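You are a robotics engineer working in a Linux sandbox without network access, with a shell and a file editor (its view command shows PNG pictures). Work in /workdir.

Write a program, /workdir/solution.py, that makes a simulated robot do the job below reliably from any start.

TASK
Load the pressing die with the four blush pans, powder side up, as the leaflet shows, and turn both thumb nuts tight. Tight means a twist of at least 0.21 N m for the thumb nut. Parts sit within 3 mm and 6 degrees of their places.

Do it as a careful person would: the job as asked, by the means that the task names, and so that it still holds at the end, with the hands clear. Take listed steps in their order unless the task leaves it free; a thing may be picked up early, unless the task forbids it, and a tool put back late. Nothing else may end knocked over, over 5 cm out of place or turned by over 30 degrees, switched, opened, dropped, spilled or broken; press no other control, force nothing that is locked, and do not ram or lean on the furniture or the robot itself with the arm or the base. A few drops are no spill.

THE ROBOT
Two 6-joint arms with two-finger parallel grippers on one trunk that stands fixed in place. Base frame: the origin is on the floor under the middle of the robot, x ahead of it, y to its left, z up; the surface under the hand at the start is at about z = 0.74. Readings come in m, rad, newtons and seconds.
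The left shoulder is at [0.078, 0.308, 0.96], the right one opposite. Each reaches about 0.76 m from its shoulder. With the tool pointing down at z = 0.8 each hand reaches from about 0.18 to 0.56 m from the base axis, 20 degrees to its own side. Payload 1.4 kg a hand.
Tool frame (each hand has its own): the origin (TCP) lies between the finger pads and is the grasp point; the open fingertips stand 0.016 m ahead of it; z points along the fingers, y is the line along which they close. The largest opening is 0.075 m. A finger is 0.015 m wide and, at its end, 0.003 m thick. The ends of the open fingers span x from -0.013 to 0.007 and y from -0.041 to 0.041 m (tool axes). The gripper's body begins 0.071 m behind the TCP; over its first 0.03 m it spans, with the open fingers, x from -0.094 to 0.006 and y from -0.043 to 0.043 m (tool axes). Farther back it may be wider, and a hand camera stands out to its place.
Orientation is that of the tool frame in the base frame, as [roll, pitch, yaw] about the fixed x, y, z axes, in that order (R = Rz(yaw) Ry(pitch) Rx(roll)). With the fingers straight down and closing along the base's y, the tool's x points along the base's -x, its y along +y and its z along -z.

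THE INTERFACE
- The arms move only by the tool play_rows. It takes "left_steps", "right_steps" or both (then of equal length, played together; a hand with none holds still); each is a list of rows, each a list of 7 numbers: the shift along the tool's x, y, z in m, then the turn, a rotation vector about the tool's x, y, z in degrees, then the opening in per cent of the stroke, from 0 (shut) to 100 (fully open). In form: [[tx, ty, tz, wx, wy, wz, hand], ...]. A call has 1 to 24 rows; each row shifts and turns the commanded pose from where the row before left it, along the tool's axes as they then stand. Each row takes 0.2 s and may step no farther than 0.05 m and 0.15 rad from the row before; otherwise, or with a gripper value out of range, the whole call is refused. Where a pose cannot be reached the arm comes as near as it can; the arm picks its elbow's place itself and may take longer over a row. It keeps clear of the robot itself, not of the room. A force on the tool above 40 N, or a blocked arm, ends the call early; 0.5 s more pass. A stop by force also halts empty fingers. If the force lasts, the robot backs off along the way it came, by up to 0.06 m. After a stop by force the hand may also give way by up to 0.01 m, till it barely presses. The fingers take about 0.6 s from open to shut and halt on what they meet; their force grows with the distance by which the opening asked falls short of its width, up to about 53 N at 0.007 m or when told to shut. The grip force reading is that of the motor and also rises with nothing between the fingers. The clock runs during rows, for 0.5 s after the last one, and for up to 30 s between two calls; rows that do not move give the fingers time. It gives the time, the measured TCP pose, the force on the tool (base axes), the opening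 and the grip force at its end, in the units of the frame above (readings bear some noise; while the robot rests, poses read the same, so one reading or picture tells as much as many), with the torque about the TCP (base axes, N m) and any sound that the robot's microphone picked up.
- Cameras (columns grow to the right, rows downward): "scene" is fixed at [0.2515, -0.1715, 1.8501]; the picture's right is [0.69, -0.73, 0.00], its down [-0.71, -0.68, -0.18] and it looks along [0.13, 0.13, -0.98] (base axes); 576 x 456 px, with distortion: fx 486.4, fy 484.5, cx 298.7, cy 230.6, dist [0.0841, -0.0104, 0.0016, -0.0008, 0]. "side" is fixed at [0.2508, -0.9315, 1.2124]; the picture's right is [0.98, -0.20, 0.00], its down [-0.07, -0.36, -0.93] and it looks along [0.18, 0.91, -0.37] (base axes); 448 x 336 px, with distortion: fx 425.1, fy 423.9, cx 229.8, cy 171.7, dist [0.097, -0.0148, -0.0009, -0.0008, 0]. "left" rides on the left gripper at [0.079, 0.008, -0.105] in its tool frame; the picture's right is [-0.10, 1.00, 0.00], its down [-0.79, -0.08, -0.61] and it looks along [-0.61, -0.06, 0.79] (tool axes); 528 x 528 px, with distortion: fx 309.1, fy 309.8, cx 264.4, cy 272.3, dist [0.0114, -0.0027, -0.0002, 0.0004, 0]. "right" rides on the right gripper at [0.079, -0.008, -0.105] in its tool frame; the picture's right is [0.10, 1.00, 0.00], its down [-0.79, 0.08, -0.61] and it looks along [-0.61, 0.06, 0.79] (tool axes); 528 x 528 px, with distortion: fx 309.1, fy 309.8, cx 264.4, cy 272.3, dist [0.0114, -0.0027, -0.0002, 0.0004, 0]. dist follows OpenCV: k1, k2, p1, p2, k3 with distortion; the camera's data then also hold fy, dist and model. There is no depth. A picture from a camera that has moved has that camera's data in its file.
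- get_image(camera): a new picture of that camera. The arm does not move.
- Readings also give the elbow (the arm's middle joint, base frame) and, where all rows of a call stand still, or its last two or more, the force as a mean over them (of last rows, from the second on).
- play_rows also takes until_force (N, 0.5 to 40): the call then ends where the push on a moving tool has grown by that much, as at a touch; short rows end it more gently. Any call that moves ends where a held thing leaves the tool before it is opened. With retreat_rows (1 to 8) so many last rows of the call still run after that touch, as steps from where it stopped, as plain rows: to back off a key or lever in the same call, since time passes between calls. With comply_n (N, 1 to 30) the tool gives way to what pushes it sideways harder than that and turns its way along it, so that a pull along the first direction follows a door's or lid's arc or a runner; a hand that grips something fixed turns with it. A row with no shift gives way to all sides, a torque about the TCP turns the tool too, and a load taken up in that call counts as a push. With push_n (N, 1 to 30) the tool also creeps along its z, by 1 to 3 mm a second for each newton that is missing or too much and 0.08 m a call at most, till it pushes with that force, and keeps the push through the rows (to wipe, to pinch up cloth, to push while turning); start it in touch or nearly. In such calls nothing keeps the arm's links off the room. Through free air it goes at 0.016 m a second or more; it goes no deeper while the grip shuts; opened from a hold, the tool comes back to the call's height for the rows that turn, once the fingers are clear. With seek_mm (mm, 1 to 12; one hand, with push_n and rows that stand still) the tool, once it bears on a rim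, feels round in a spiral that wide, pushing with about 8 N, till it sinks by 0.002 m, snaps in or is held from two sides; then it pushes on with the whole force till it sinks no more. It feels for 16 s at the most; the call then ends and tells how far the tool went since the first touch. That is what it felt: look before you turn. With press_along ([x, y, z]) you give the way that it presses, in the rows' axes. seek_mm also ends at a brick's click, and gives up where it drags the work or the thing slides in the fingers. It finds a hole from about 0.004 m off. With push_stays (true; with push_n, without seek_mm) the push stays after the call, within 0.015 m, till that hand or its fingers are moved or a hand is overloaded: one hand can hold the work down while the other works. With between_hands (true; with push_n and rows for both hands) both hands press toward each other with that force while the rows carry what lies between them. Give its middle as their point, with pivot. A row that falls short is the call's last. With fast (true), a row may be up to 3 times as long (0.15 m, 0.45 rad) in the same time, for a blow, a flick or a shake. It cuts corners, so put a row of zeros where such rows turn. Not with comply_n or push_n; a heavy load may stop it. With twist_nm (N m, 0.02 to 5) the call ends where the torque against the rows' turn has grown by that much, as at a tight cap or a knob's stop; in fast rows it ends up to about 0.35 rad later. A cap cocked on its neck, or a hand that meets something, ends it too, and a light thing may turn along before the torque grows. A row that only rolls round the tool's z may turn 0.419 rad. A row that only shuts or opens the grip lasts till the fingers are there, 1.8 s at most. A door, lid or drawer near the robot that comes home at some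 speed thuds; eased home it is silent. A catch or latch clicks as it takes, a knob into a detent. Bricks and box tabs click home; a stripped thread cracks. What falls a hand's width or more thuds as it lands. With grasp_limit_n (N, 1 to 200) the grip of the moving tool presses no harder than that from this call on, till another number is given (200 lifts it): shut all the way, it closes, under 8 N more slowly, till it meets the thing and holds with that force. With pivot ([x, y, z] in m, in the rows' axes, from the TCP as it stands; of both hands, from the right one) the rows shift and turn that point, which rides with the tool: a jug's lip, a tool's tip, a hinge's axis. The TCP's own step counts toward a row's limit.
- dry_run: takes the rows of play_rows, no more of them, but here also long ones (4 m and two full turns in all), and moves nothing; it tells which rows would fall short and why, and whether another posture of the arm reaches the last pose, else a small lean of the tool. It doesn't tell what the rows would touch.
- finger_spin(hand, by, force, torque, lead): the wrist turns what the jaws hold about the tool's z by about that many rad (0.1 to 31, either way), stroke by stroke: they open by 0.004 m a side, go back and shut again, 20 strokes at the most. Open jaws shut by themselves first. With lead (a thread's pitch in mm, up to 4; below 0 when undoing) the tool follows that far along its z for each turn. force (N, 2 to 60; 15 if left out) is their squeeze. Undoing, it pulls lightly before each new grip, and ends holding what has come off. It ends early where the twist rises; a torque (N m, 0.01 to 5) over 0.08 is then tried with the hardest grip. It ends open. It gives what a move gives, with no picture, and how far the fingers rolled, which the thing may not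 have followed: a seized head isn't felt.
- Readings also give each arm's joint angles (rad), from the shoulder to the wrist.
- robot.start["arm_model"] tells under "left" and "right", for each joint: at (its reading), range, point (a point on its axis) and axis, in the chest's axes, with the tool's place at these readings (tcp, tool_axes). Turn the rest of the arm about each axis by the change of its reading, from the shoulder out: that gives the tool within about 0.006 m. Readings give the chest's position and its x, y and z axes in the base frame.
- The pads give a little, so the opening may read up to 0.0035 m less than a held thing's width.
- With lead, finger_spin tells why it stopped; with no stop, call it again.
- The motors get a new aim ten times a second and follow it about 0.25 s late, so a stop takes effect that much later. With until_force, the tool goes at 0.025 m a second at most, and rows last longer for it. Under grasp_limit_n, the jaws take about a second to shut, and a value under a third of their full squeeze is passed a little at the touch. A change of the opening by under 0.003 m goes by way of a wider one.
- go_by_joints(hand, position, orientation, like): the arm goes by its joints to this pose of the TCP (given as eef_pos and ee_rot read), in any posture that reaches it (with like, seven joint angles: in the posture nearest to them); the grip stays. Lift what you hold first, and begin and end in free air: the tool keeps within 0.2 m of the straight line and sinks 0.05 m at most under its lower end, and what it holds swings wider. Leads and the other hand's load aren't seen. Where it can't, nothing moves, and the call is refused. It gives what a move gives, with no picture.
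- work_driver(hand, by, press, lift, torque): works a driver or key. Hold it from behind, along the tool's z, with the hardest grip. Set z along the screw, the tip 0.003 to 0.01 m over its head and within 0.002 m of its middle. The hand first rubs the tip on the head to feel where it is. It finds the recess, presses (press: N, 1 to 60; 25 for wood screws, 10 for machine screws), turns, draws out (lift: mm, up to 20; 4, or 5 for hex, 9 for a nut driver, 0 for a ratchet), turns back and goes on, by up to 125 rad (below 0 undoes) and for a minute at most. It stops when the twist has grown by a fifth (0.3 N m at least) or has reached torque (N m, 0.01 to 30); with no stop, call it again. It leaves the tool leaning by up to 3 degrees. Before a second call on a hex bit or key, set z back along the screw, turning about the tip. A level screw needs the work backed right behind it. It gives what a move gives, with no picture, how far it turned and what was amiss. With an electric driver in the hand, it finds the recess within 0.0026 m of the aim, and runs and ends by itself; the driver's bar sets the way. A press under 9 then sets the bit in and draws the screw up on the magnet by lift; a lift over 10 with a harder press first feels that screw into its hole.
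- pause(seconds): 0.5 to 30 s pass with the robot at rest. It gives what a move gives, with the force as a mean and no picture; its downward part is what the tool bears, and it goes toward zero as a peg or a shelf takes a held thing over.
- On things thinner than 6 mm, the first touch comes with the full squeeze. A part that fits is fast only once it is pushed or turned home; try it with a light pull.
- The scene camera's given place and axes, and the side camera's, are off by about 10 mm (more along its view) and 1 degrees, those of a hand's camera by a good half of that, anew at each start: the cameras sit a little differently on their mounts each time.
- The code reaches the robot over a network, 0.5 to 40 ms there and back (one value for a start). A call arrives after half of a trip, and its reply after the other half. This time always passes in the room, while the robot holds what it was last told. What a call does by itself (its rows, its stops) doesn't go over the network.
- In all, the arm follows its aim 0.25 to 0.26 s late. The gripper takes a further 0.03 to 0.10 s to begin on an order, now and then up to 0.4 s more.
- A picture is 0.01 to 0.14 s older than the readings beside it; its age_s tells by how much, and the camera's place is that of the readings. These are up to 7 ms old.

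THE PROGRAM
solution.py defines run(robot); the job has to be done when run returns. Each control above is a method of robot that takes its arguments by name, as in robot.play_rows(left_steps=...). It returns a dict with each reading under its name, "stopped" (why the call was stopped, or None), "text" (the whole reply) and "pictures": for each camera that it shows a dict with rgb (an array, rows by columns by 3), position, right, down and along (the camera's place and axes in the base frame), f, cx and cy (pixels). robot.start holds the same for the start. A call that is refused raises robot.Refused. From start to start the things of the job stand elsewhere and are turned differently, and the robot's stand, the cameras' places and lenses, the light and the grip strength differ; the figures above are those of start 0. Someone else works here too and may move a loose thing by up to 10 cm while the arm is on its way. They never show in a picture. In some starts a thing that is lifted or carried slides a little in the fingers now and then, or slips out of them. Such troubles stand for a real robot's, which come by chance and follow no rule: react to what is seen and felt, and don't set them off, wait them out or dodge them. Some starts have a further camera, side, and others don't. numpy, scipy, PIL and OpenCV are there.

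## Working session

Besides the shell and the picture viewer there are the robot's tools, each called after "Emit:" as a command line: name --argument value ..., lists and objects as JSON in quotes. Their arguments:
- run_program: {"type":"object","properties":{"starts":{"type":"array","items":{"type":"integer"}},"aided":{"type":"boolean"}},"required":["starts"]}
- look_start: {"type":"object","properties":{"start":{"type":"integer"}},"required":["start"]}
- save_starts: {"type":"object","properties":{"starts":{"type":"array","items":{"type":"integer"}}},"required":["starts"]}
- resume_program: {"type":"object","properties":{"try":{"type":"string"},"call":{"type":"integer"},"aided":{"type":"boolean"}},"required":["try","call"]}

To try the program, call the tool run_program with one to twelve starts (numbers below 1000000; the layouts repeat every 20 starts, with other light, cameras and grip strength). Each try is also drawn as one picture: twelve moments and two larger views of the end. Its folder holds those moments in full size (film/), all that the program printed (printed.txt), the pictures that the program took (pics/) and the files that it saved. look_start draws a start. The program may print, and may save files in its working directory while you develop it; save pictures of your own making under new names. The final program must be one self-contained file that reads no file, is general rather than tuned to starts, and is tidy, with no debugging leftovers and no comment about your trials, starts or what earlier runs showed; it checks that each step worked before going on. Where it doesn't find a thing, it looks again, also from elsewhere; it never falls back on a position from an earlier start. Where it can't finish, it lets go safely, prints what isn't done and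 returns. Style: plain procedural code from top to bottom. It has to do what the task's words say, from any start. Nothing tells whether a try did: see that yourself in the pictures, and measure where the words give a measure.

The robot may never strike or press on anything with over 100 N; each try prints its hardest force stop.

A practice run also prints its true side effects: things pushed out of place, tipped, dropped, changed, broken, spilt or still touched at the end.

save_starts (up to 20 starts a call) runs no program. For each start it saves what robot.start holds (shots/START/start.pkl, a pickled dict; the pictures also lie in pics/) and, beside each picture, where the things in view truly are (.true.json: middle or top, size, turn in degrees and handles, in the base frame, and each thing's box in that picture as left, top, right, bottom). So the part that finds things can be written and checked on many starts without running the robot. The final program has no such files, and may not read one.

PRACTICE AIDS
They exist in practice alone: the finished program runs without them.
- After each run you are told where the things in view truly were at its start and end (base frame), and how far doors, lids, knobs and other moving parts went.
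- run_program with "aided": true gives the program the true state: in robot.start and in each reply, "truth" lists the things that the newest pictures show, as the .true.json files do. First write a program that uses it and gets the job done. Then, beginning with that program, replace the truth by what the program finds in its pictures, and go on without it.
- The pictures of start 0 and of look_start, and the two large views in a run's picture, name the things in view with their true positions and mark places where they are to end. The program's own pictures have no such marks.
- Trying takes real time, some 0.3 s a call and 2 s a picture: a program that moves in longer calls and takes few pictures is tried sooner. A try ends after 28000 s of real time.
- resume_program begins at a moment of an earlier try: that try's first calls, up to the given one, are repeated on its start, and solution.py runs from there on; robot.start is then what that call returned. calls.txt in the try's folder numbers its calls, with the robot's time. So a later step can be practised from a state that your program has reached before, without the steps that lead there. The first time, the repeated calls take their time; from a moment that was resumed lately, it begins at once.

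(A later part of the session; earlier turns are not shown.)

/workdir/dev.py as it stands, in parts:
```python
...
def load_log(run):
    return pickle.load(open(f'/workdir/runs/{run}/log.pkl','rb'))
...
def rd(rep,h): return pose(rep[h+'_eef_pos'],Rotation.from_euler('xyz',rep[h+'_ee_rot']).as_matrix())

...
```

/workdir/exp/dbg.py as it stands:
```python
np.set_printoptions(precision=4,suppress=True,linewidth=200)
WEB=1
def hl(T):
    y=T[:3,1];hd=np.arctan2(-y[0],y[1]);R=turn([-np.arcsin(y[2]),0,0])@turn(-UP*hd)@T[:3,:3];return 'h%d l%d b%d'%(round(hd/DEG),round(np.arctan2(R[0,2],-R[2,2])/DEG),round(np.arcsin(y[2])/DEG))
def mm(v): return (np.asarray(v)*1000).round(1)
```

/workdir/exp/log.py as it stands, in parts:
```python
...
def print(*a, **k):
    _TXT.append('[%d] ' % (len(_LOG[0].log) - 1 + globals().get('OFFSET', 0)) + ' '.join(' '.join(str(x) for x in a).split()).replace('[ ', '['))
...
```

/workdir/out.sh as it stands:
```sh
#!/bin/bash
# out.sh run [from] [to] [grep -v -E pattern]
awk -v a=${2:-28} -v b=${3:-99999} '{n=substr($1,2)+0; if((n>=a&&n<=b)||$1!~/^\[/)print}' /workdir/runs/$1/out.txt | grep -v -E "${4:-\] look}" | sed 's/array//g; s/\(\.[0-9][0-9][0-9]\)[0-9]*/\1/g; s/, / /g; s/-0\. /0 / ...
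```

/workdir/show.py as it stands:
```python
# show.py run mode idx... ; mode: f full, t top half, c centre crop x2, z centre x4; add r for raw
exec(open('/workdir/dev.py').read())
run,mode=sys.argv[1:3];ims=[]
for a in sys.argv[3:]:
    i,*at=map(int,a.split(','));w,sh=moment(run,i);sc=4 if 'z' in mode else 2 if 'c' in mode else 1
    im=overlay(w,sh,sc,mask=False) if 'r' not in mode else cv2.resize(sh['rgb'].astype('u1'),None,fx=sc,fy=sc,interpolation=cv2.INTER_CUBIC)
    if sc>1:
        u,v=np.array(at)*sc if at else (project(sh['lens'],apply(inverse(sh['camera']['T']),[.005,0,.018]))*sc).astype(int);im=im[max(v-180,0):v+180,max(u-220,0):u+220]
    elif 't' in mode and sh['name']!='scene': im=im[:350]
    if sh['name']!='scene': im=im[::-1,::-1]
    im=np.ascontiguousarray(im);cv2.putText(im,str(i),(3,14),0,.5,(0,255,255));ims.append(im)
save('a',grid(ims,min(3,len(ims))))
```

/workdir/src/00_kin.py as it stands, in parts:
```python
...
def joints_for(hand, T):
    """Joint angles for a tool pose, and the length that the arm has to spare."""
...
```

View /workdir/tmp/a.png

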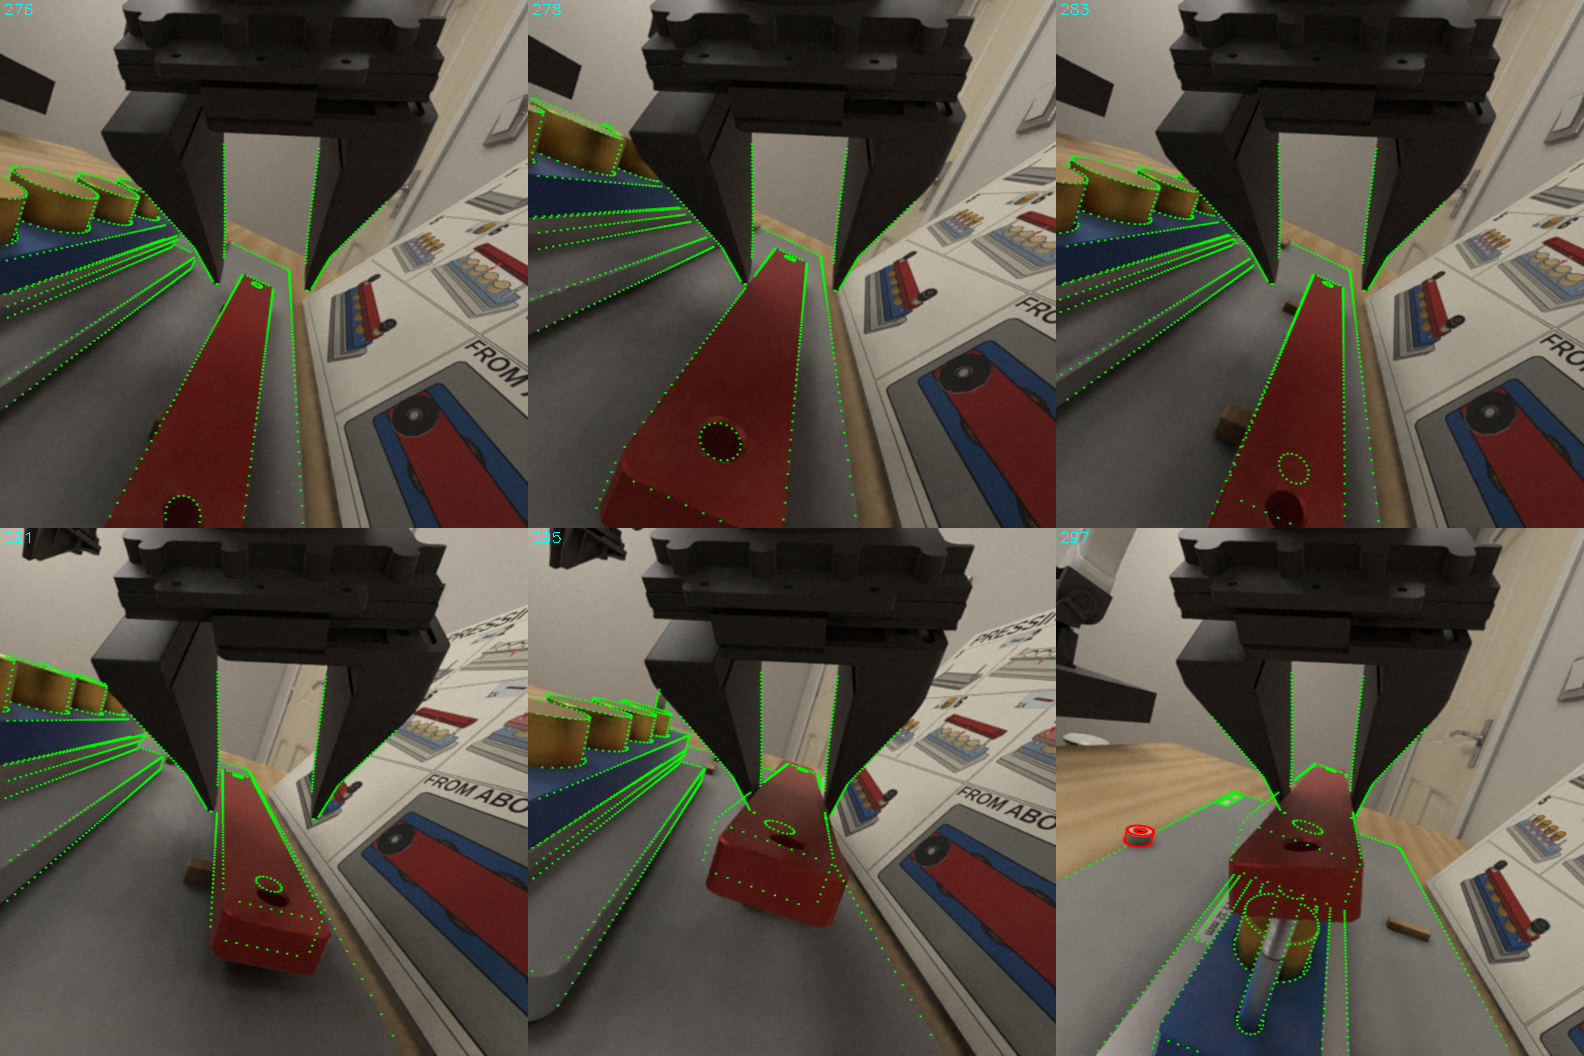

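```bash
cd /workdir && export OMP_NUM_THREADS=1; ./out.sh 028_start60 145 186 'look' | cut -c1-120; ./out.sh 028_start91 187 262 'look|search|found|low|line' | cut -c1-120; python3 show.py 028_start60 f 150 154 156 176 353 357
```

```text
[145] seated? blush pan .8 1.0 1.44
[145] pick guide plate left [.551 .116 .767] h0 l45 b8 cost 5.4
[152] gripped gap 50.2 of 51.5 off [.8 -.4 .5] [-1 .21 .85]
[155] load off 3.1 share .74 .770 [51.7 -5.5 40.1 11.9 608.6 35.4] gap 50.2
[158] load off .5 share .80 .798 [-.1 0 .1 -.1 -.6 -.3] gap 50.2
[158] put down [.529 .121 .822] [.575 -.003 .818 ] h0 l45 b8
[162] SOUND heard: thud
[165] review guide plate .7 [569.9 114.7 768.3] [0 0 1] .0
[165] search guide plate [.529 .120 .752 ]
[167] found guide plate 1.6 [549 115 767] [0 0 1]
[167] pick guide plate left [.549 .115 .768] h0 l45 b8 cost 5.1
[174] gripped gap 50.2 of 51.5 off [.4 -.5 -.1] [-.76 .24 1.16]
[177] load off 2.5 share .73 .703 [-.1 .6 -.3 .8 1.1 .5] gap 50.2
[180] load off 1.1 share .71 .686 [-.1 0 .2 -1.7 2.9 .5] gap 50.2
[182] load off .2 share .77 .768 [-.1 0 .1 -.4 .4 .5] gap 50.2
[182] line [-.3 .8 64 ] .01
[183] low 0 0 [.1 0 58.2] lag [.2 -.1 .6] [1 -1 -2]
[184] low 0 0 [.4 .1 54.9] lag [.5 .1 .7] [0 -1 -3]
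[185] low 0 0 [0 .1 48.9] lag [.2 0 1.1] [0 0 -2]
[186] low 0 0 [.2 -.2 42.3] lag [.5 -.3 .5] [0 0 -2]
[187] seated? blush pan .9 1.0 1.42
[187] pick guide plate left [.551 .166 .767] h0 l45 b0 cost 3.7
[197] gripped gap 49.8 of 50.0 off [.7 .3 0 ] [.6 -.35 -.14]
[199] stopped stopped in row 6 left hand: the held thing left the tool; the commanded pose is now the measured o
[199] The guide plate slipped from the fingers.
[201] pick guide plate left [.536 .17 .768] h0 l45 b0 cost 3.3
[208] gripped gap 49.8 of 50.0 off [.2 .6 -.5] [-.72 -.14 1.55]
[211] load off .9 share .70 .698 [0 0 -.6 -2.7 -.3 2.7] gap 49.8
[212] stopped stopped in row 10 left hand: the held thing left the tool; the commanded pose is now the measured
[212] The guide plate slipped from the fingers.
[214] pick guide plate left [.512 .171 .767] h0 l45 b0 cost 3.6
[221] gripped gap 49.8 of 50.0 off [.2 -.1 .8] [-.76 -.2 .72]
[224] load off 3.5 share .83 .838 [46.3 -5.6 39.1 27.5 543.8 13.5] gap 49.8
[227] load off .3 share .78 .778 [0 -.1 0 -.5 -.5 .7] gap 49.8
[227] put down [.497 .164 .816] [.519 -.002 .854] h0 l45 b0
[231] SOUND heard: thud
[234] review guide plate .86 [553.4 169.5 767.2] [.01 0 1 ] .0
[234] pick guide plate left [.553 .17 .767] h-1 l30 b8 cost 4.0
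[236] pick guide plate left [.512 .17 .768] h-1 l45 b0 cost 3.5
[245] gripped gap 49.8 of 50.0 off [-.1 .6 -.5] [-.11 -.04 -.12]
[248] load off 1.4 share .84 .839 [-.3 -.2 -.4 -2.4 -1.1 -2.4] gap 49.8
[251] load off .2 share .76 .765 [0 0 0 .8 0 -.8] gap 49.8
[253] load off .2 share .81 .802 [0 0 0 .2 .4 -.3] gap 49.8
[255] load off .1 share .79 .784 [0 0 0 -.3 .2 0 ] gap 49.8
[257] load off .1 share .79 .786 [0 0 0 0 .1 -.2] gap 49.8
[259] load off .1 share .79 .785 [0 0 0 -.1 .1 -.1] gap 49.8
[261] load off 2.2 share .79 .797 [-.1 0 -.1 -.7 5.9 .6] gap 49.8
```

View /workdir/tmp/a.png

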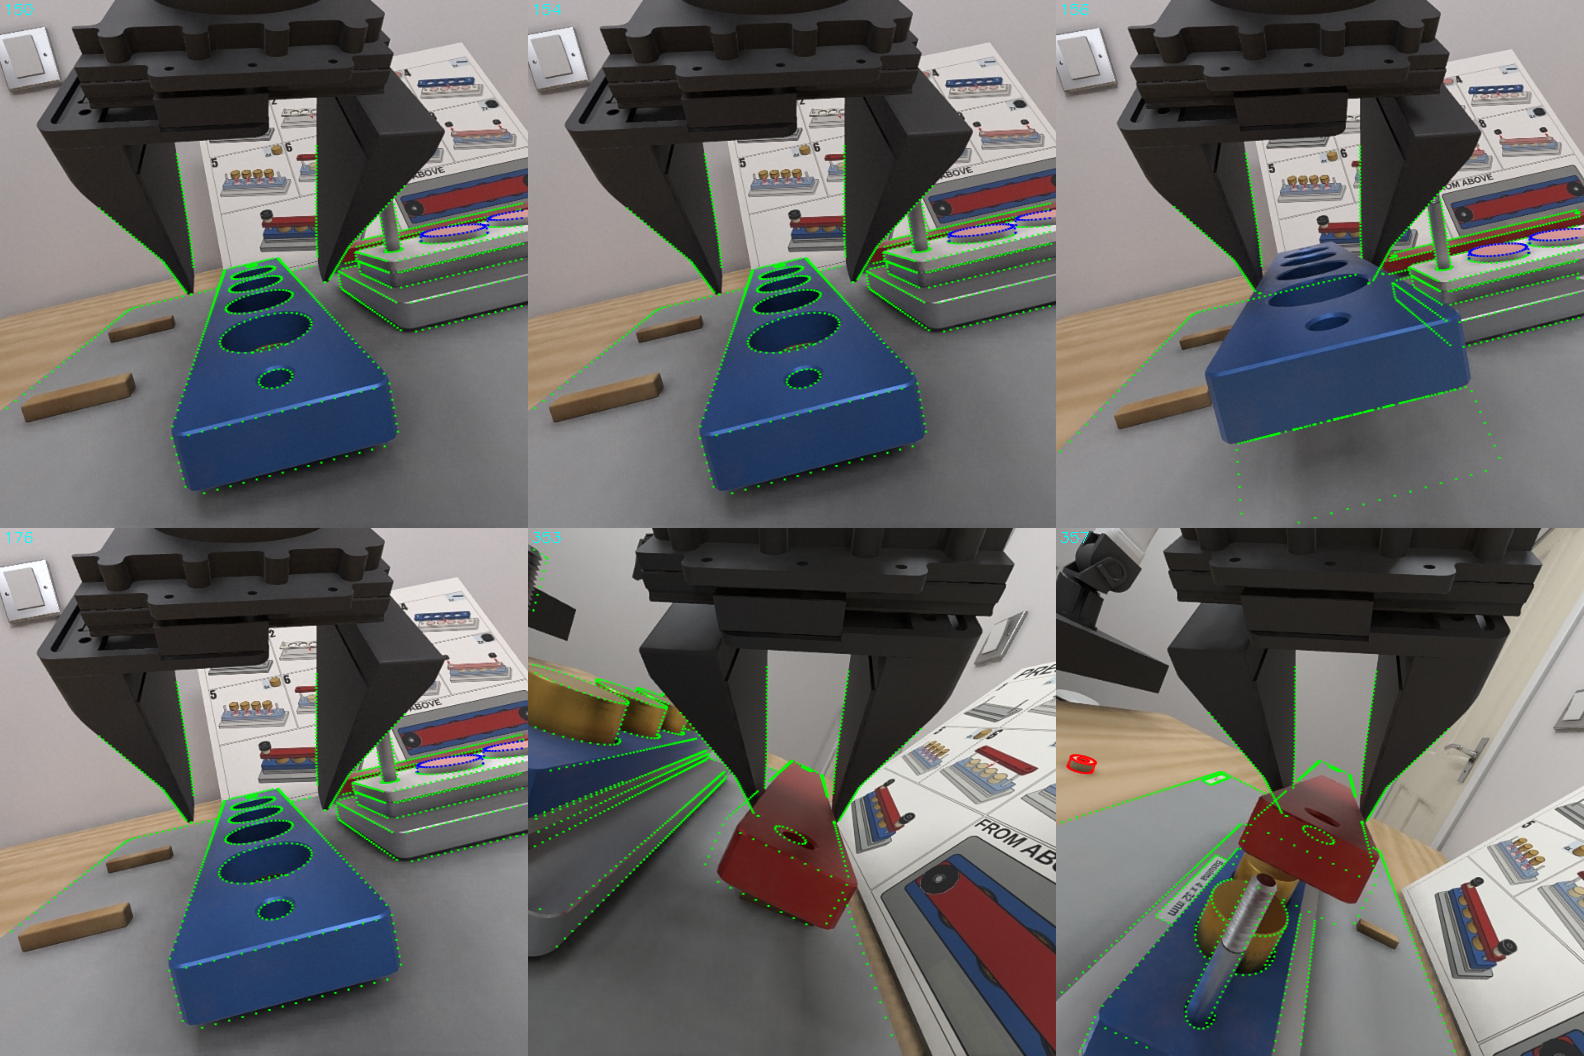

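```bash
cd /workdir && export OMP_NUM_THREADS=1; ./out.sh 028_start91 104 124 'xxx' | cut -c1-120; cat > tmp/calls.py <<'E'
exec(open('/workdir/dev.py').read())
run,a,b=sys.argv[1],int(sys.argv[2]),int(sys.argv[3]);log,_=load_log(run);off=log[0][1].get('offset',0)
for i in range(a,b+1):
    n,k,rep=log[i-off]
    if n=='play_rows':
        h='left' if 'left_steps' in k else 'right';q,sp=joints_for(h,rd(rep,h))
        print(i,h[0],len(k[h+'_steps']),mm(rep[h+'_eef_pos']).round(),hl(rd(rep,h)),q.round(2),mm(sp),np.round(rep[h+'_wrist_force']),mm(rep[h+'_finger_gap']),[l[:150] for l in rep["text"].split("\n") if 'short' in l or 'reach' in l or 'block' in l])
E
python3 tmp/calls.py 028_start91 104 119; python3 show.py 028_start91 f 106 108 115; grep -A14 "pick pressure" runs/028_start86/out.txt | grep "load\|pick" | cut -c1-110;  grep -A30 "pick pressure" runs/028_start91/out.txt | grep "load\|pick" | cut -c1-110
```

```text
[104] look right doubt 1.8 ['boa' .98 'die' .78 'nes' .73 'gui' .91 'pre' .87]
[104] seated? blush pan 1.2 .96 1.42
[104] pick blush pan right [.309 -.178 .745] h26 l30 b0 cost 1.2
[106] look right doubt 2.8 ['boa' .86 'die' .88 'nes' .98 'gui' .9 'pre' .94]
[106] review blush pan 1.56 [310.4 -177.6 744.7] [0 0 1] .25
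[106] review brass punch .27 [363.3 -111.6 752.9] [0 0 1] .01
[106] review thumb nut 1.37 [361.3 -240.4 749.4] [0 0 1] .25
[106] review thrust collar 1.24 [328.9 -67.4 745.1] [0 0 1] .0
[108] look right doubt 1.7 ['boa' .91 'die' .87 'nes' .97 'gui' .93 'pre' .9]
[110] gripped gap .0 of 32.0 off [-8 -4.8 46.6] [.05 .03 .07]
[113] look right doubt 2.2 ['boa' .94 'die' .89 'nes' .95 'gui' .92 'pre' .96]
[113] review blush pan 1.48 [310.1 -178.1 744.9] [0 0 1] .25
[113] pick blush pan right [.31 -.178 .745] h56 l30 b0 cost 1.3
[115] look right doubt 2.4 ['boa' .92 'die' .89 'nes' .89 'gui' .92 'pre' .97]
[115] review blush pan 1.5 [309.5 -178 744.8] [0 0 1] .25
[115] review thrust collar .99 [412.5 -191.4 757.1] [0 0 1] .0
[115] found brass punch 1.4 [388 -177 756] [-.13 .99 -.02]
[115] found thrust collar 1.0 [412 -191 757] [0 0 1]
[117] look right doubt 2.2 ['boa' .97 'die' .81 'nes' .93 'gui' .89 'pre' .98]
[119] gripped gap .0 of 32.0 off [-1.2 -1.4 5.7] [.12 -.22 -.06]
[122] look right doubt 2.3 ['boa' .97 'die' .89 'nes' .91 'gui' .87 'pre' .98]
[122] review blush pan 1.43 [316.6 -168.1 745.1] [0 0 1] .25
[122] pick blush pan right [.317 -.168 .745] h27 l30 b0 cost 1.2
[124] look right doubt 2.4 ['boa' .93 'die' .83 'nes' .96 'gui' .99 'pre' .9]
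[124] review blush pan 1.48 [317.1 -167.9 745 ] [0 0 1] .25
[124] found thrust collar 1.44 [328 -68 745] [0 0 1]
105 r 13 [ 298. -176.  816.] h28 l34 b-1 [ 0.5  -0.09  2.71 -0.08  1.6  -0.01] 346.6 [ 0.  1. -0.] 44.5 []
107 r 5 [ 298. -176.  816.] h28 l34 b-1 [ 0.5  -0.09  2.71 -0.08  1.6  -0.01] 346.7 [1. 1. 0.] 44.5 ["right hand out of reach, approached as far as the arm can: row 1 (row 1: the arm would meet the robot's body; short by 0.008 m and 0.0 rad)"]
109 r 7 [ 298. -176.  816.] h28 l34 b-1 [ 0.5  -0.09  2.71 -0.08  1.6  -0.01] 346.7 [ 1. -0.  1.] 44.5 ["right hand out of reach, approached as far as the arm can: row 1 (row 1: the arm would meet the robot's body; short by 0.005 m and 0.0 rad)"]
110 r 4 [ 298. -176.  816.] h28 l34 b-2 [ 0.5  -0.09  2.71 -0.08  1.6  -0.01] 346.7 [-0.  0. -0.] 0.0 []
111 r 4 [ 298. -176.  816.] h28 l34 b-1 [ 0.5  -0.09  2.71 -0.08  1.6  -0.01] 346.7 [0. 0. 0.] 45.0 []
112 r 7 [ 287. -182.  860.] h28 l34 b-1 [ 0.5  -0.31  2.65  0.2   1.6  -0.01] 331.1 [ 1.  1. -0.] 45.0 []
114 r 9 [ 298. -186.  836.] h58 l33 b-4 [ 0.36 -0.15  2.64  0.15  1.29 -0.59] 328.0 [-0. -1.  0.] 45.0 []
116 r 6 [ 305. -178.  797.] h58 l33 b-4 [ 0.38  0.04  2.68 -0.09  1.29 -0.58] 337.7 [ 0. -1.  0.] 45.0 []
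118 r 5 [ 307. -175.  773.] h58 l33 b-4 [ 0.39  0.17  2.69 -0.23  1.29 -0.57] 340.7 [-1. -0.  1.] 45.0 []
119 r 4 [ 306. -175.  773.] h58 l33 b-4 [ 0.39  0.17  2.69 -0.23  1.29 -0.57] 340.3 [ 0. -0.  1.] 0.0 []
[355] pick pressure bar right [0.655 -0.01 0.765] h90 l45 b-22 cost 7.1
[367] load off 2.6 share 0.40 0.804089125026043 [-0.1 -0.2 -0.2 -0.2 0.5 0.5] gap 31.5
[369] load off 5.7 share 0.73 0.35635612300177766 [-0. 0. 0. 0. -0.1 -0.1] gap 31.5
[371] load off 5.8 share 0.75 0.35635612300177766 [0. -0. 0. 0. -0. -0.] gap 31.5
[373] load off 6.0 share 0.77 0.7799078849289752 [-0.4 -1.2 0.3 -22.9 -0.4 6.5] gap 31.5
[420] pick pressure bar right [0.652 -0.013 0.766] h90 l24 b-27 cost 6.0
[432] load off 4.4 share 0.90 0.9677020815662387 [-3. -1.6 2. -14.7 2. 4.4] gap 31.0
[434] load off 0.0 share 0.98 0.9727552729033957 [0. 0. -0.1 -0.2 -0.1 -0. ] gap 31.0
[436] load off 0.0 share 0.99 0.9866610336964212 [0.1 -0. -0. -0.4 -0.2 0.1] gap 31.0
[438] load off 0.0 share 0.98 0.9770501226459907 [0. 0. -0. 0.1 -0.1 -0. ] gap 31.0
[440] load off 1.0 share 0.98 0.9763347785614428 [-0.1 -0. -0. -2.1 7.2 0.4] gap 31.0
[442] load off 0.2 share 0.98 0.9803804604067459 [0. -0. -0. -0.6 0.9 0.2] gap 31.0
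[444] load off 0.1 share 0.99 0.98518605623453 [0. -0. -0. -0.1 0.3 0.1] gap 31.0
[446] load off 0.2 share 0.99 0.9866821355296695 [-0. -0. 0. -0.3 0.8 0.1] gap 31.0
[448] load off 0.7 share 0.97 0.9728207233882407 [-0.1 -0. -0. -1. 3.4 0.5] gap 31.0
[450] load off 0.3 share 0.99 0.9750956312859712 [-0. -0. -0. -0.6 1.5 0.2] gap 31.0
```

View /workdir/tmp/a.png

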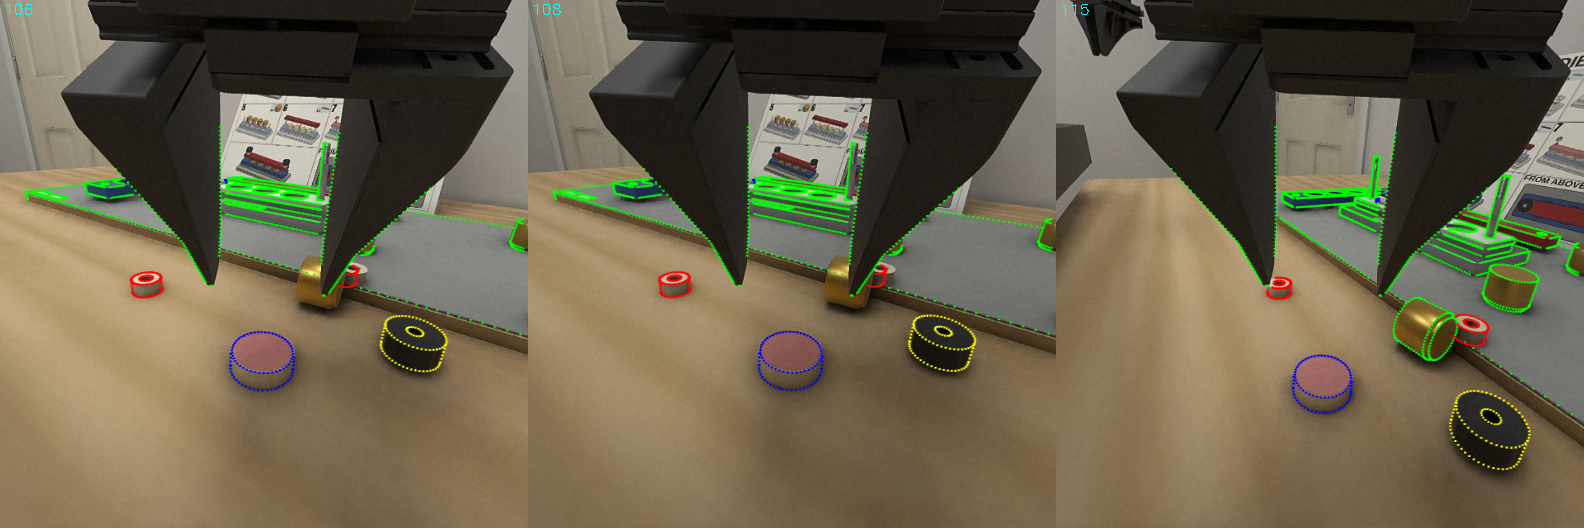

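```bash
cd /workdir && wc -l src/*.py && cat src/00_kin.py src/10_cam.py src/20_shapes.py src/25_parts.py
```

```text
   133 src/00_kin.py
    37 src/10_cam.py
    94 src/20_shapes.py
   109 src/25_parts.py
   226 src/30_belief.py
   173 src/40_edges.py
   348 src/45_search.py
   154 src/50_motion.py
   118 src/55_look.py
   216 src/60_grasp.py
   122 src/65_handle.py
   142 src/70_insert.py
   201 src/75_nuts.py
   140 src/80_run.py
  2213 total
import functools
import itertools

import cv2
import numpy as np
from scipy.linalg import block_diag
from scipy.spatial import cKDTree
from scipy.spatial.transform import Rotation

HANDS = ("left", "right")
SIDE = {"left": 1.0, "right": -1.0}
UP = np.array([0.0, 0.0, 1.0])
DEG = np.pi / 180


# ---------------------------------------------------------------- poses

def unit(v):
    v = np.asarray(v, float)
    return v / max(np.linalg.norm(v), 1e-12)


def turn(w):
    """Rotation matrix of a rotation vector."""
    return cv2.Rodrigues(np.asarray(w, float))[0]


def turn_vector(R):
    return Rotation.from_matrix(R).as_rotvec()


def pose(p=(0, 0, 0), R=None):
    T = np.eye(4)
    T[:3, 3] = p
    if R is not None:
        T[:3, :3] = R
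    return T


def inverse(T):
    return pose(-T[:3, :3].T @ T[:3, 3], T[:3, :3].T)


def apply(T, points):
    return np.asarray(points, float) @ T[:3, :3].T + T[:3, 3]


def shifted(T, d):
    return pose(T[:3, 3] + d, T[:3, :3])


def blend(A, B, s):
    w = turn_vector(B[:3, :3] @ A[:3, :3].T)
    return pose(A[:3, 3] + s * (B[:3, 3] - A[:3, 3]), turn(s * w) @ A[:3, :3])


def apart(A, B):
    """Distance and angle between two poses."""
    return np.linalg.norm(A[:3, 3] - B[:3, 3]), np.linalg.norm(turn_vector(A[:3, :3].T @ B[:3, :3]))


def wrap(a):
    return (a + np.pi) % (2 * np.pi) - np.pi


def tool_axes(heading, lean, bank=0.0):
    """Fingers down, leaning toward the heading; with no bank they close along a level line."""
    return turn(UP * heading) @ turn([bank, 0, 0]) @ turn([0, -lean, 0]) @ np.diag([-1.0, 1.0, -1.0])


# ---------------------------------------------------------------- arm model

UPPER_ARM, FOREARM, WRIST_LINK, SHOULDER_OUT, ELBOW_ZERO = 0.264, 0.2522, 0.074, 0.02, 0.2402
WRIST_TO_TCP = np.array([0.044, 0.0, 0.1663])
JOINT_LOW = np.array([-2.58, -1.535, 0.035, -1.535, 0.035, -2.059])
JOINT_HIGH = np.array([3.01, 2.059, 3.054, 1.535, 3.106, 2.059])


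def arm_root(hand):
    return np.array([0.06, 0.3 * SIDE[hand], 0.96])


def forward(hand, q):
    """Tool pose, and a point and the axis of each joint."""
    s = SIDE[hand]
    out = np.array([np.cos(q[0]), -s * np.sin(q[0]), 0.0])
    n = np.array([-out[1], out[0], 0.0])
    a, b, c = q[1], q[1] + q[2] - ELBOW_ZERO, q[1] + q[2] + q[3]
    shoulder = arm_root(hand) + SHOULDER_OUT * out
    elbow = shoulder + UPPER_ARM * (np.sin(a) * out + np.cos(a) * UP)
    knuckle = elbow + FOREARM * (np.sin(b) * out + np.cos(b) * UP)
    d = np.sin(c) * out + np.cos(c) * UP
    e = np.sin(c) * UP - np.cos(c) * out
    wrist = knuckle + WRIST_LINK * d
    swing, roll = s * (q[4] - np.pi / 2), -s * q[5]
    z = np.cos(swing) * d + np.sin(swing) * n
    y = np.cos(swing) * n - np.sin(swing) * d
    R = np.column_stack([np.sin(roll) * y - np.cos(roll) * e, np.cos(roll) * y + np.sin(roll) * e, z])
    points = np.array([arm_root(hand), shoulder, elbow, knuckle, wrist, wrist])
    return pose(wrist + R @ WRIST_TO_TCP, R), points, np.array([-s * UP, n, n, n, s * e, -s * z])


def jacobian(hand, q):
    T, points, axes = forward(hand, q)
    return np.vstack([np.cross(axes, T[:3, 3] - points).T, axes.T])


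def joints_for(hand, T):
    """Joint angles for a tool pose, and the length that the arm has to spare."""
    s = SIDE[hand]
    x, z = T[:3, 0], T[:3, 2]
    wrist = T[:3, 3] - T[:3, :3] @ WRIST_TO_TCP - arm_root(hand)
    azimuth = np.arctan2(wrist[1], wrist[0])
    out = np.array([np.cos(azimuth), np.sin(azimuth), 0.0])
    n = np.array([-out[1], out[0], 0.0])
    c = np.pi - np.arctan2(z @ out, -z[2])
    d = np.sin(c) * out + np.cos(c) * UP
    e = np.sin(c) * UP - np.cos(c) * out
    r, h = wrist @ out - SHOULDER_OUT - WRIST_LINK * np.sin(c), wrist[2] - WRIST_LINK * np.cos(c)
    span = np.hypot(r, h)
    bend = np.arccos(np.clip((span ** 2 - UPPER_ARM ** 2 - FOREARM ** 2) / (2 * UPPER_ARM * FOREARM), -1, 1))
    a = np.arctan2(r, h) - np.arctan2(FOREARM * np.sin(bend), UPPER_ARM + FOREARM * np.cos(bend))
    swing = np.arcsin(np.clip(z @ n, -1, 1))
    y = np.cos(swing) * n - np.sin(swing) * d
    roll = np.arctan2(x @ y, -x @ e)
    q = [-s * azimuth, a, bend + ELBOW_ZERO, c - a - bend - ELBOW_ZERO, np.pi / 2 + s * swing, -s * roll]
    return np.array(q), UPPER_ARM + FOREARM - span


def reachable(hand, T, spare=0.006, margin=0.05):
    q, left_over = joints_for(hand, T)
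    return left_over >= spare and bool(np.all(q > JOINT_LOW + margin) and np.all(q < JOINT_HIGH - margin))


# ---------------------------------------------------------------- cameras

def project(lens, points):
    """Pixels of points that are given in the camera's own axes."""
    f, fy, cx, cy, k1, k2, p1, p2, k3 = lens
    z = np.maximum(points[..., 2], 1e-4)
    x, y = np.clip(points[..., 0] / z, -1.5, 1.5), np.clip(points[..., 1] / z, -1.5, 1.5)
    r2 = x * x + y * y
    gain = 1 + r2 * (k1 + r2 * (k2 + r2 * k3))
    return np.stack([cx + f * (x * gain + 2 * p1 * x * y + p2 * (r2 + 2 * x * x)),
                     cy + fy * (y * gain + 2 * p2 * x * y + p1 * (r2 + 2 * y * y))], -1)


def sight_lines(lens, pixels):
    """Directions of pixels in the camera's own axes."""
    K = np.array([[lens[0], 0, lens[2]], [0, lens[1], lens[3]], [0, 0, 1]])
    xy = cv2.undistortPoints(np.asarray(pixels, float).reshape(-1, 1, 2), K, np.array(lens[4:])).reshape(-1, 2)
    return np.column_stack([xy, np.ones(len(xy))])


def lens_of(picture):
    dist = list(picture.get("dist", [])) + [0.0] * 5
    return (picture["f"], picture.get("fy", picture["f"]), picture["cx"], picture["cy"], *dist[:5])


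def stated_pose(picture):
    axes = np.column_stack([picture["right"], picture["down"], picture["along"]])
    return pose(picture["position"], Rotation.from_matrix(axes).as_matrix())


def sample(image, pixels):
    pixels = np.asarray(pixels, np.float32)
    if pixels.ndim == 2:
        return sample(image, pixels[None])[0]
    return cv2.remap(image, pixels[..., 0], pixels[..., 1], cv2.INTER_LINEAR, borderMode=cv2.BORDER_REPLICATE)


# ---------------------------------------------------------------- shapes

def slab(half, z, corner=0.001, at=(0.0, 0.0), holes=(), rims=(1.0, 1.0), gap=0.003):
    """A plate with round corners and holes, with sample points along its lower and upper rim."""
    inner = np.array(half) - corner
    points, normals, lengths = [], [], []
    for k in range(4):
        out, across = np.round([np.cos(k * np.pi / 2), np.sin(k * np.pi / 2)]), np.round([-np.sin(k * np.pi / 2), np.cos(k * np.pi / 2)])
        length = 2 * inner[1 - k % 2]
        count = int(round(length / gap))
        for i in range(count):
            points.append(out * half + across * length * ((i + 0.5) / count - 0.5))
            normals.append(out)
            lengths.append(length / count)
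        count = 0 if corner < 0.0035 else 4 if corner < 0.009 else 12
        for a in (k + (np.arange(count) + 0.5) / max(count, 1)) * np.pi / 2:
            normals.append(np.array([np.cos(a), np.sin(a)]))
            points.append((out + across) * inner + corner * normals[-1])
            lengths.append(corner * np.pi / 2 / count)
    for x, y, r in holes:
        count = 20 if r < 0.008 else 40
        for a in np.arange(count) * 2 * np.pi / count:
            normals.append(-np.array([np.cos(a), np.sin(a)]))
            points.append([x, y] - r * normals[-1])
            lengths.append(2 * np.pi * r / count)
    points, normals, lengths = np.array(points) + at, np.array(normals), np.array(lengths)[:, None]
    ones = np.ones_like(lengths)
    rim = [np.hstack([points, height * ones, normals[:, ::-1] * [-1, 1] * lengths, 0 * ones, weight * ones])
           for height, weight in zip(z, rims) if weight > 0]
    return {"half": np.array(half), "z": z, "corner": corner, "at": np.array(at), "holes": holes,
            "rim": np.vstack(rim) if rim else np.zeros((0, 7))}


def disc(radius, z, at=(0.0, 0.0), bore=0.0, rims=(1.0, 1.0)):
    return slab((radius, radius), z, radius, at, [(0.0, 0.0, bore)] if bore else [], rims)


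def outside_flat(solid, xy, holes=True):
    """Distance from a solid's outline, below zero within it."""
    xy = xy - solid["at"]
    d = np.abs(xy) - (solid["half"] - solid["corner"])
    d = np.hypot(np.maximum(d[..., 0], 0), np.maximum(d[..., 1], 0)) + np.minimum(np.maximum(d[..., 0], d[..., 1]), 0) - solid["corner"]
    for x, y, r in solid["holes"] if holes else ():
        d = np.maximum(d, r - np.hypot(xy[..., 0] - x, xy[..., 1] - y))
    return d


def outside(solid, points):
    flat = outside_flat(solid, points[..., :2])
    tall = np.maximum(solid["z"][0] - points[..., 2], points[..., 2] - solid["z"][1])
    return np.hypot(np.maximum(flat, 0), np.maximum(tall, 0)) + np.minimum(np.maximum(flat, tall), 0)


def hidden_by(solid, points, eye, grow):
    """Which points a solid, grown by so much, hides from the eye."""
    low = np.append(solid["at"] - solid["half"], solid["z"][0]) - grow
    high = np.append(solid["at"] + solid["half"], solid["z"][1]) + grow
    hidden = np.zeros(len(points), bool)
    if high[2] <= low[2]:
        return hidden
    ray = eye - points + 1e-12
    a, b = (low - points) / ray, (high - points) / ray
    enter, leave = np.maximum(np.minimum(a, b).max(1), 0), np.minimum(np.maximum(a, b).min(1), 1)
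    hit = np.flatnonzero(enter < leave)
    if len(hit):
        s = enter[hit, None] + (leave - enter)[hit, None] * np.linspace(0, 1, 14)
        hidden[hit] = (outside_flat(solid, points[hit, None, :2] + s[..., None] * ray[hit, None, :2]) < grow).any(1)
    return hidden


def edges_of(shape, eye):
    """Edge samples of a shape that the eye sees: point, tangent (as long as the sample) and weight."""
    rows = [solid["rim"] for solid in shape]
    for solid in shape:
        (z0, z1), r = solid["z"], solid["corner"]
        count = int((z1 - z0) / 0.002)
        for signs in ((1, 1), (1, -1), (-1, 1), (-1, -1)) if count and r else ():
            middle = solid["at"] + (solid["half"] - r) * signs
            away = eye[:2] - middle
            if np.hypot(*away) < 1.5 * r:
                continue
            for a in np.arctan2(away[1], away[0]) + np.array([1, -1]) * np.arccos(r / np.hypot(*away)):
                normal = np.array([np.cos(a), np.sin(a)])
                if np.all(normal * signs >= 0):
                    upright = np.tile([*(middle + r * normal), 0, 0, 0, (z1 - z0) / count, 1], (count, 1))
                    upright[:, 2] = z0 + (z1 - z0) * (np.arange(count) + 0.5) / count
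                    rows.append(upright)
    rows = np.vstack(rows)
    seen = np.ones(len(rows), bool)
    for solid in shape:
        seen &= ~hidden_by(solid, rows[:, :3], eye, -0.00012)
    return rows, seen

# ---------------------------------------------------------------- the parts and the gripper

TABLE, BOARD_TOP = 0.74, 0.752
PLATFORM, POST_TOP = 0.022, 0.0897
POSTS = (-0.098, 0.098)
POCKETS = (-0.063, -0.021, 0.021, 0.063)
PLATES = ("nest plate", "guide plate", "pressure bar")
SMALL_PARTS = {"blush pan": 4, "brass punch": 4, "thumb nut": 2, "thrust collar": 2}


def plate(half_width, half_height, post_hole, pocket):
    holes = [(0.0, y, post_hole) for y in POSTS] + [(0.0, y, pocket) for y in POCKETS if pocket]
    return [slab((half_width, 0.112), (-half_height, half_height), 0.003, holes=holes)]


# The wooden rails of the board, on which the plates are laid out.
RAILS = ([slab((0.018, 0.004), (0.0, 0.008), 0.0, (0.1, y), rims=(0, 0)) for y in (-0.06, 0.06)]
         + [slab((0.004, 0.022), (0.0, 0.008), 0.0, (x, y), rims=(0, 0)) for x in (-0.042, 0.042) for y in (0.178, 0.262)])
SHAPES = {
    "board": [slab((0.144, 0.309), (-0.012, 0.0), 0.0085, rims=(0, 1), gap=0.006),
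              slab((0.0066, 0.0353), (0.0, 0.0002), 0.0001, (-0.132, 0.26), rims=(0, 1))] + RAILS,
    "die": [slab((0.045, 0.12), (0.001, 0.014), 0.003, rims=(0.4, 0.7)),
            slab((0.023, 0.1118), (0.014, PLATFORM), 0.002, rims=(0.4, 0.7)),
            slab((0.0061, 0.0401), (0.014, 0.0142), 0.0001, (-0.0345, 0.0), rims=(0, 1))]
    + [disc(0.004, (PLATFORM, 0.067), (0.0, y), rims=(0, 0)) for y in POSTS]
    + [disc(0.00385, (0.067, POST_TOP), (0.0, y), rims=(0, 1)) for y in POSTS],
    "nest plate": plate(0.025, 0.003, 0.00436, 0.0163),
    "guide plate": plate(0.025, 0.007, 0.00443, 0.01725),
    "pressure bar": plate(0.015, 0.006, 0.0043, 0),
    "blush pan": [disc(0.016, (-0.0048, 0.0048), rims=(0.5, 0)), disc(0.0154, (-0.005, 0.005), rims=(0, 1))],
    "brass punch": [disc(0.0165, (-0.01, 0.013)), disc(0.0148, (-0.013, -0.01), rims=(1, 0))],
    "thrust collar": [disc(0.01, (-0.005, 0.005), bore=0.0044)],
    "thumb nut": [disc(0.0147, (-0.0045, 0.0085), bore=0.004), disc(0.008, (-0.0085, -0.0045), bore=0.004, rims=(1, 0))],
    "tray": [slab((0.09, 0.095), (-0.0175, 0.0175), 0.012)],
}

# Sections of a finger: tool z, the x of its back and front edge, and its thickness.
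FINGER = np.array([[16.6, -6, 5.1, 3.0], [5, -16.5, 5.2, 5.0], [-11, -31, 5.3, 7.8], [-30, -52, 5.4, 15.7],
                   [-47, -80, 5.5, 21.5], [-63, -94, 6, 23]]) / 1000
# Lines of a finger that stand out in the hand's camera: x, y from the pad, z.
FINGER_LINES = [np.array(line) / 1000 for line in (
    [[5.11, 3.2, 15], [5.17, 4.95, 5], [5.24, 6.7, -5], [5.27, 7.8, -11], [5.33, 11.5, -20], [5.39, 15.65, -30], [5.47, 20.6, -42]],
    [[-8.16, 0.25, 14], [-15.53, 0.18, 6], [-24.45, 0.59, -4], [-34.59, 1.34, -15], [-45.42, 2.07, -27]],
    [[5.11, 0.9, 16.63], [5.11, 1.9, 16.63]])]
STROKE = 0.0755


def corners(xs, ys, zs):
    return np.array([[x, y, z] for z in zs for y in ys for x in xs])


def finger_blocks(gap):
    """The fingers as convex blocks of eight corners, in the tool's axes."""
    return [np.vstack([corners((back, front), (side * gap / 2, side * (gap / 2 + thick)), [z]) for z, back, front, thick in pair])
            for side in (1, -1) for pair in zip(FINGER, FINGER[1:])]


def housing_blocks(gap):
    wide = max(0.043, gap / 2 + 0.025)
    camera = corners(*[(-0.012, 0.012), (-0.021, 0.021), (-0.012, 0.012)]) @ turn([0, 0.66, 0]) + [0.0876, 0, -0.116]
    return [corners((-0.095, 0.008), (-wide, wide), (-0.085, -0.058)), corners((-0.075, -0.013), (-0.031, 0.031), (-0.2, -0.085)),
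            corners((-0.013, 0.08), (-0.013, 0.013), (-0.125, -0.115)), camera]


def skin(block, spacing):
    """Points on the faces of a block."""
    cube = block.reshape(2, 2, 2, 3)
    steps = [np.linspace(0, 1, 2 + int(np.linalg.norm(np.diff(cube, axis=k), axis=-1).max() / spacing)) for k in range(3)]
    points = np.einsum("ai,bj,ck,ijkd->abcd", *[np.column_stack([1 - s, s]) for s in steps], cube)
    on_face = np.ones(points.shape[:3], bool)
    on_face[1:-1, 1:-1, 1:-1] = False
    return points[on_face]


def finger_edges(gap):
    rows = []
    for side in (1, -1):
        for line in FINGER_LINES:
            line = (line + [0, gap / 2, 0]) * [1, side, 1]
            for a, b in zip(line, line[1:]):
                count = 2 + int(np.linalg.norm(b - a) / 0.002)
                rows += [[*(a + (b - a) * (i + 0.5) / count), *((b - a) / count), 1.0] for i in range(count)]
    return np.array(rows)


def extent(kind):
    """Half the size of a part along its own axes, and the middle of that box."""
    low = np.min([[*(solid["at"] - solid["half"]), solid["z"][0]] for solid in SHAPES[kind]], 0)
    high = np.max([[*(solid["at"] + solid["half"]), solid["z"][1]] for solid in SHAPES[kind]], 0)
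    return (high - low) / 2, (high + low) / 2


def surface(kind):
    """Points on a part's outside."""
    points = []
    for solid in SHAPES[kind]:
        outline = slab(solid["half"], solid["z"], solid["corner"], rims=(1, 0), gap=0.006)["rim"][:, :2]
        outline = outline[::2] if kind in SMALL_PARTS else outline
        (z0, z1), rings = solid["z"], []
        rings += [(1.0, z) for z in np.linspace(z0, z1, 2 + int((z1 - z0) / 0.004))]
        rings += [(scale, z) for z in (z0, z1) for scale in (0.25, 0.5, 0.75)]
        points += [np.column_stack([scale * outline + solid["at"], np.full(len(outline), z)]) for scale, z in rings]
    return np.vstack(points)


HALF = {kind: extent(kind)[0] for kind in SHAPES}
SURFACE = {kind: surface(kind) for kind in SHAPES}
```

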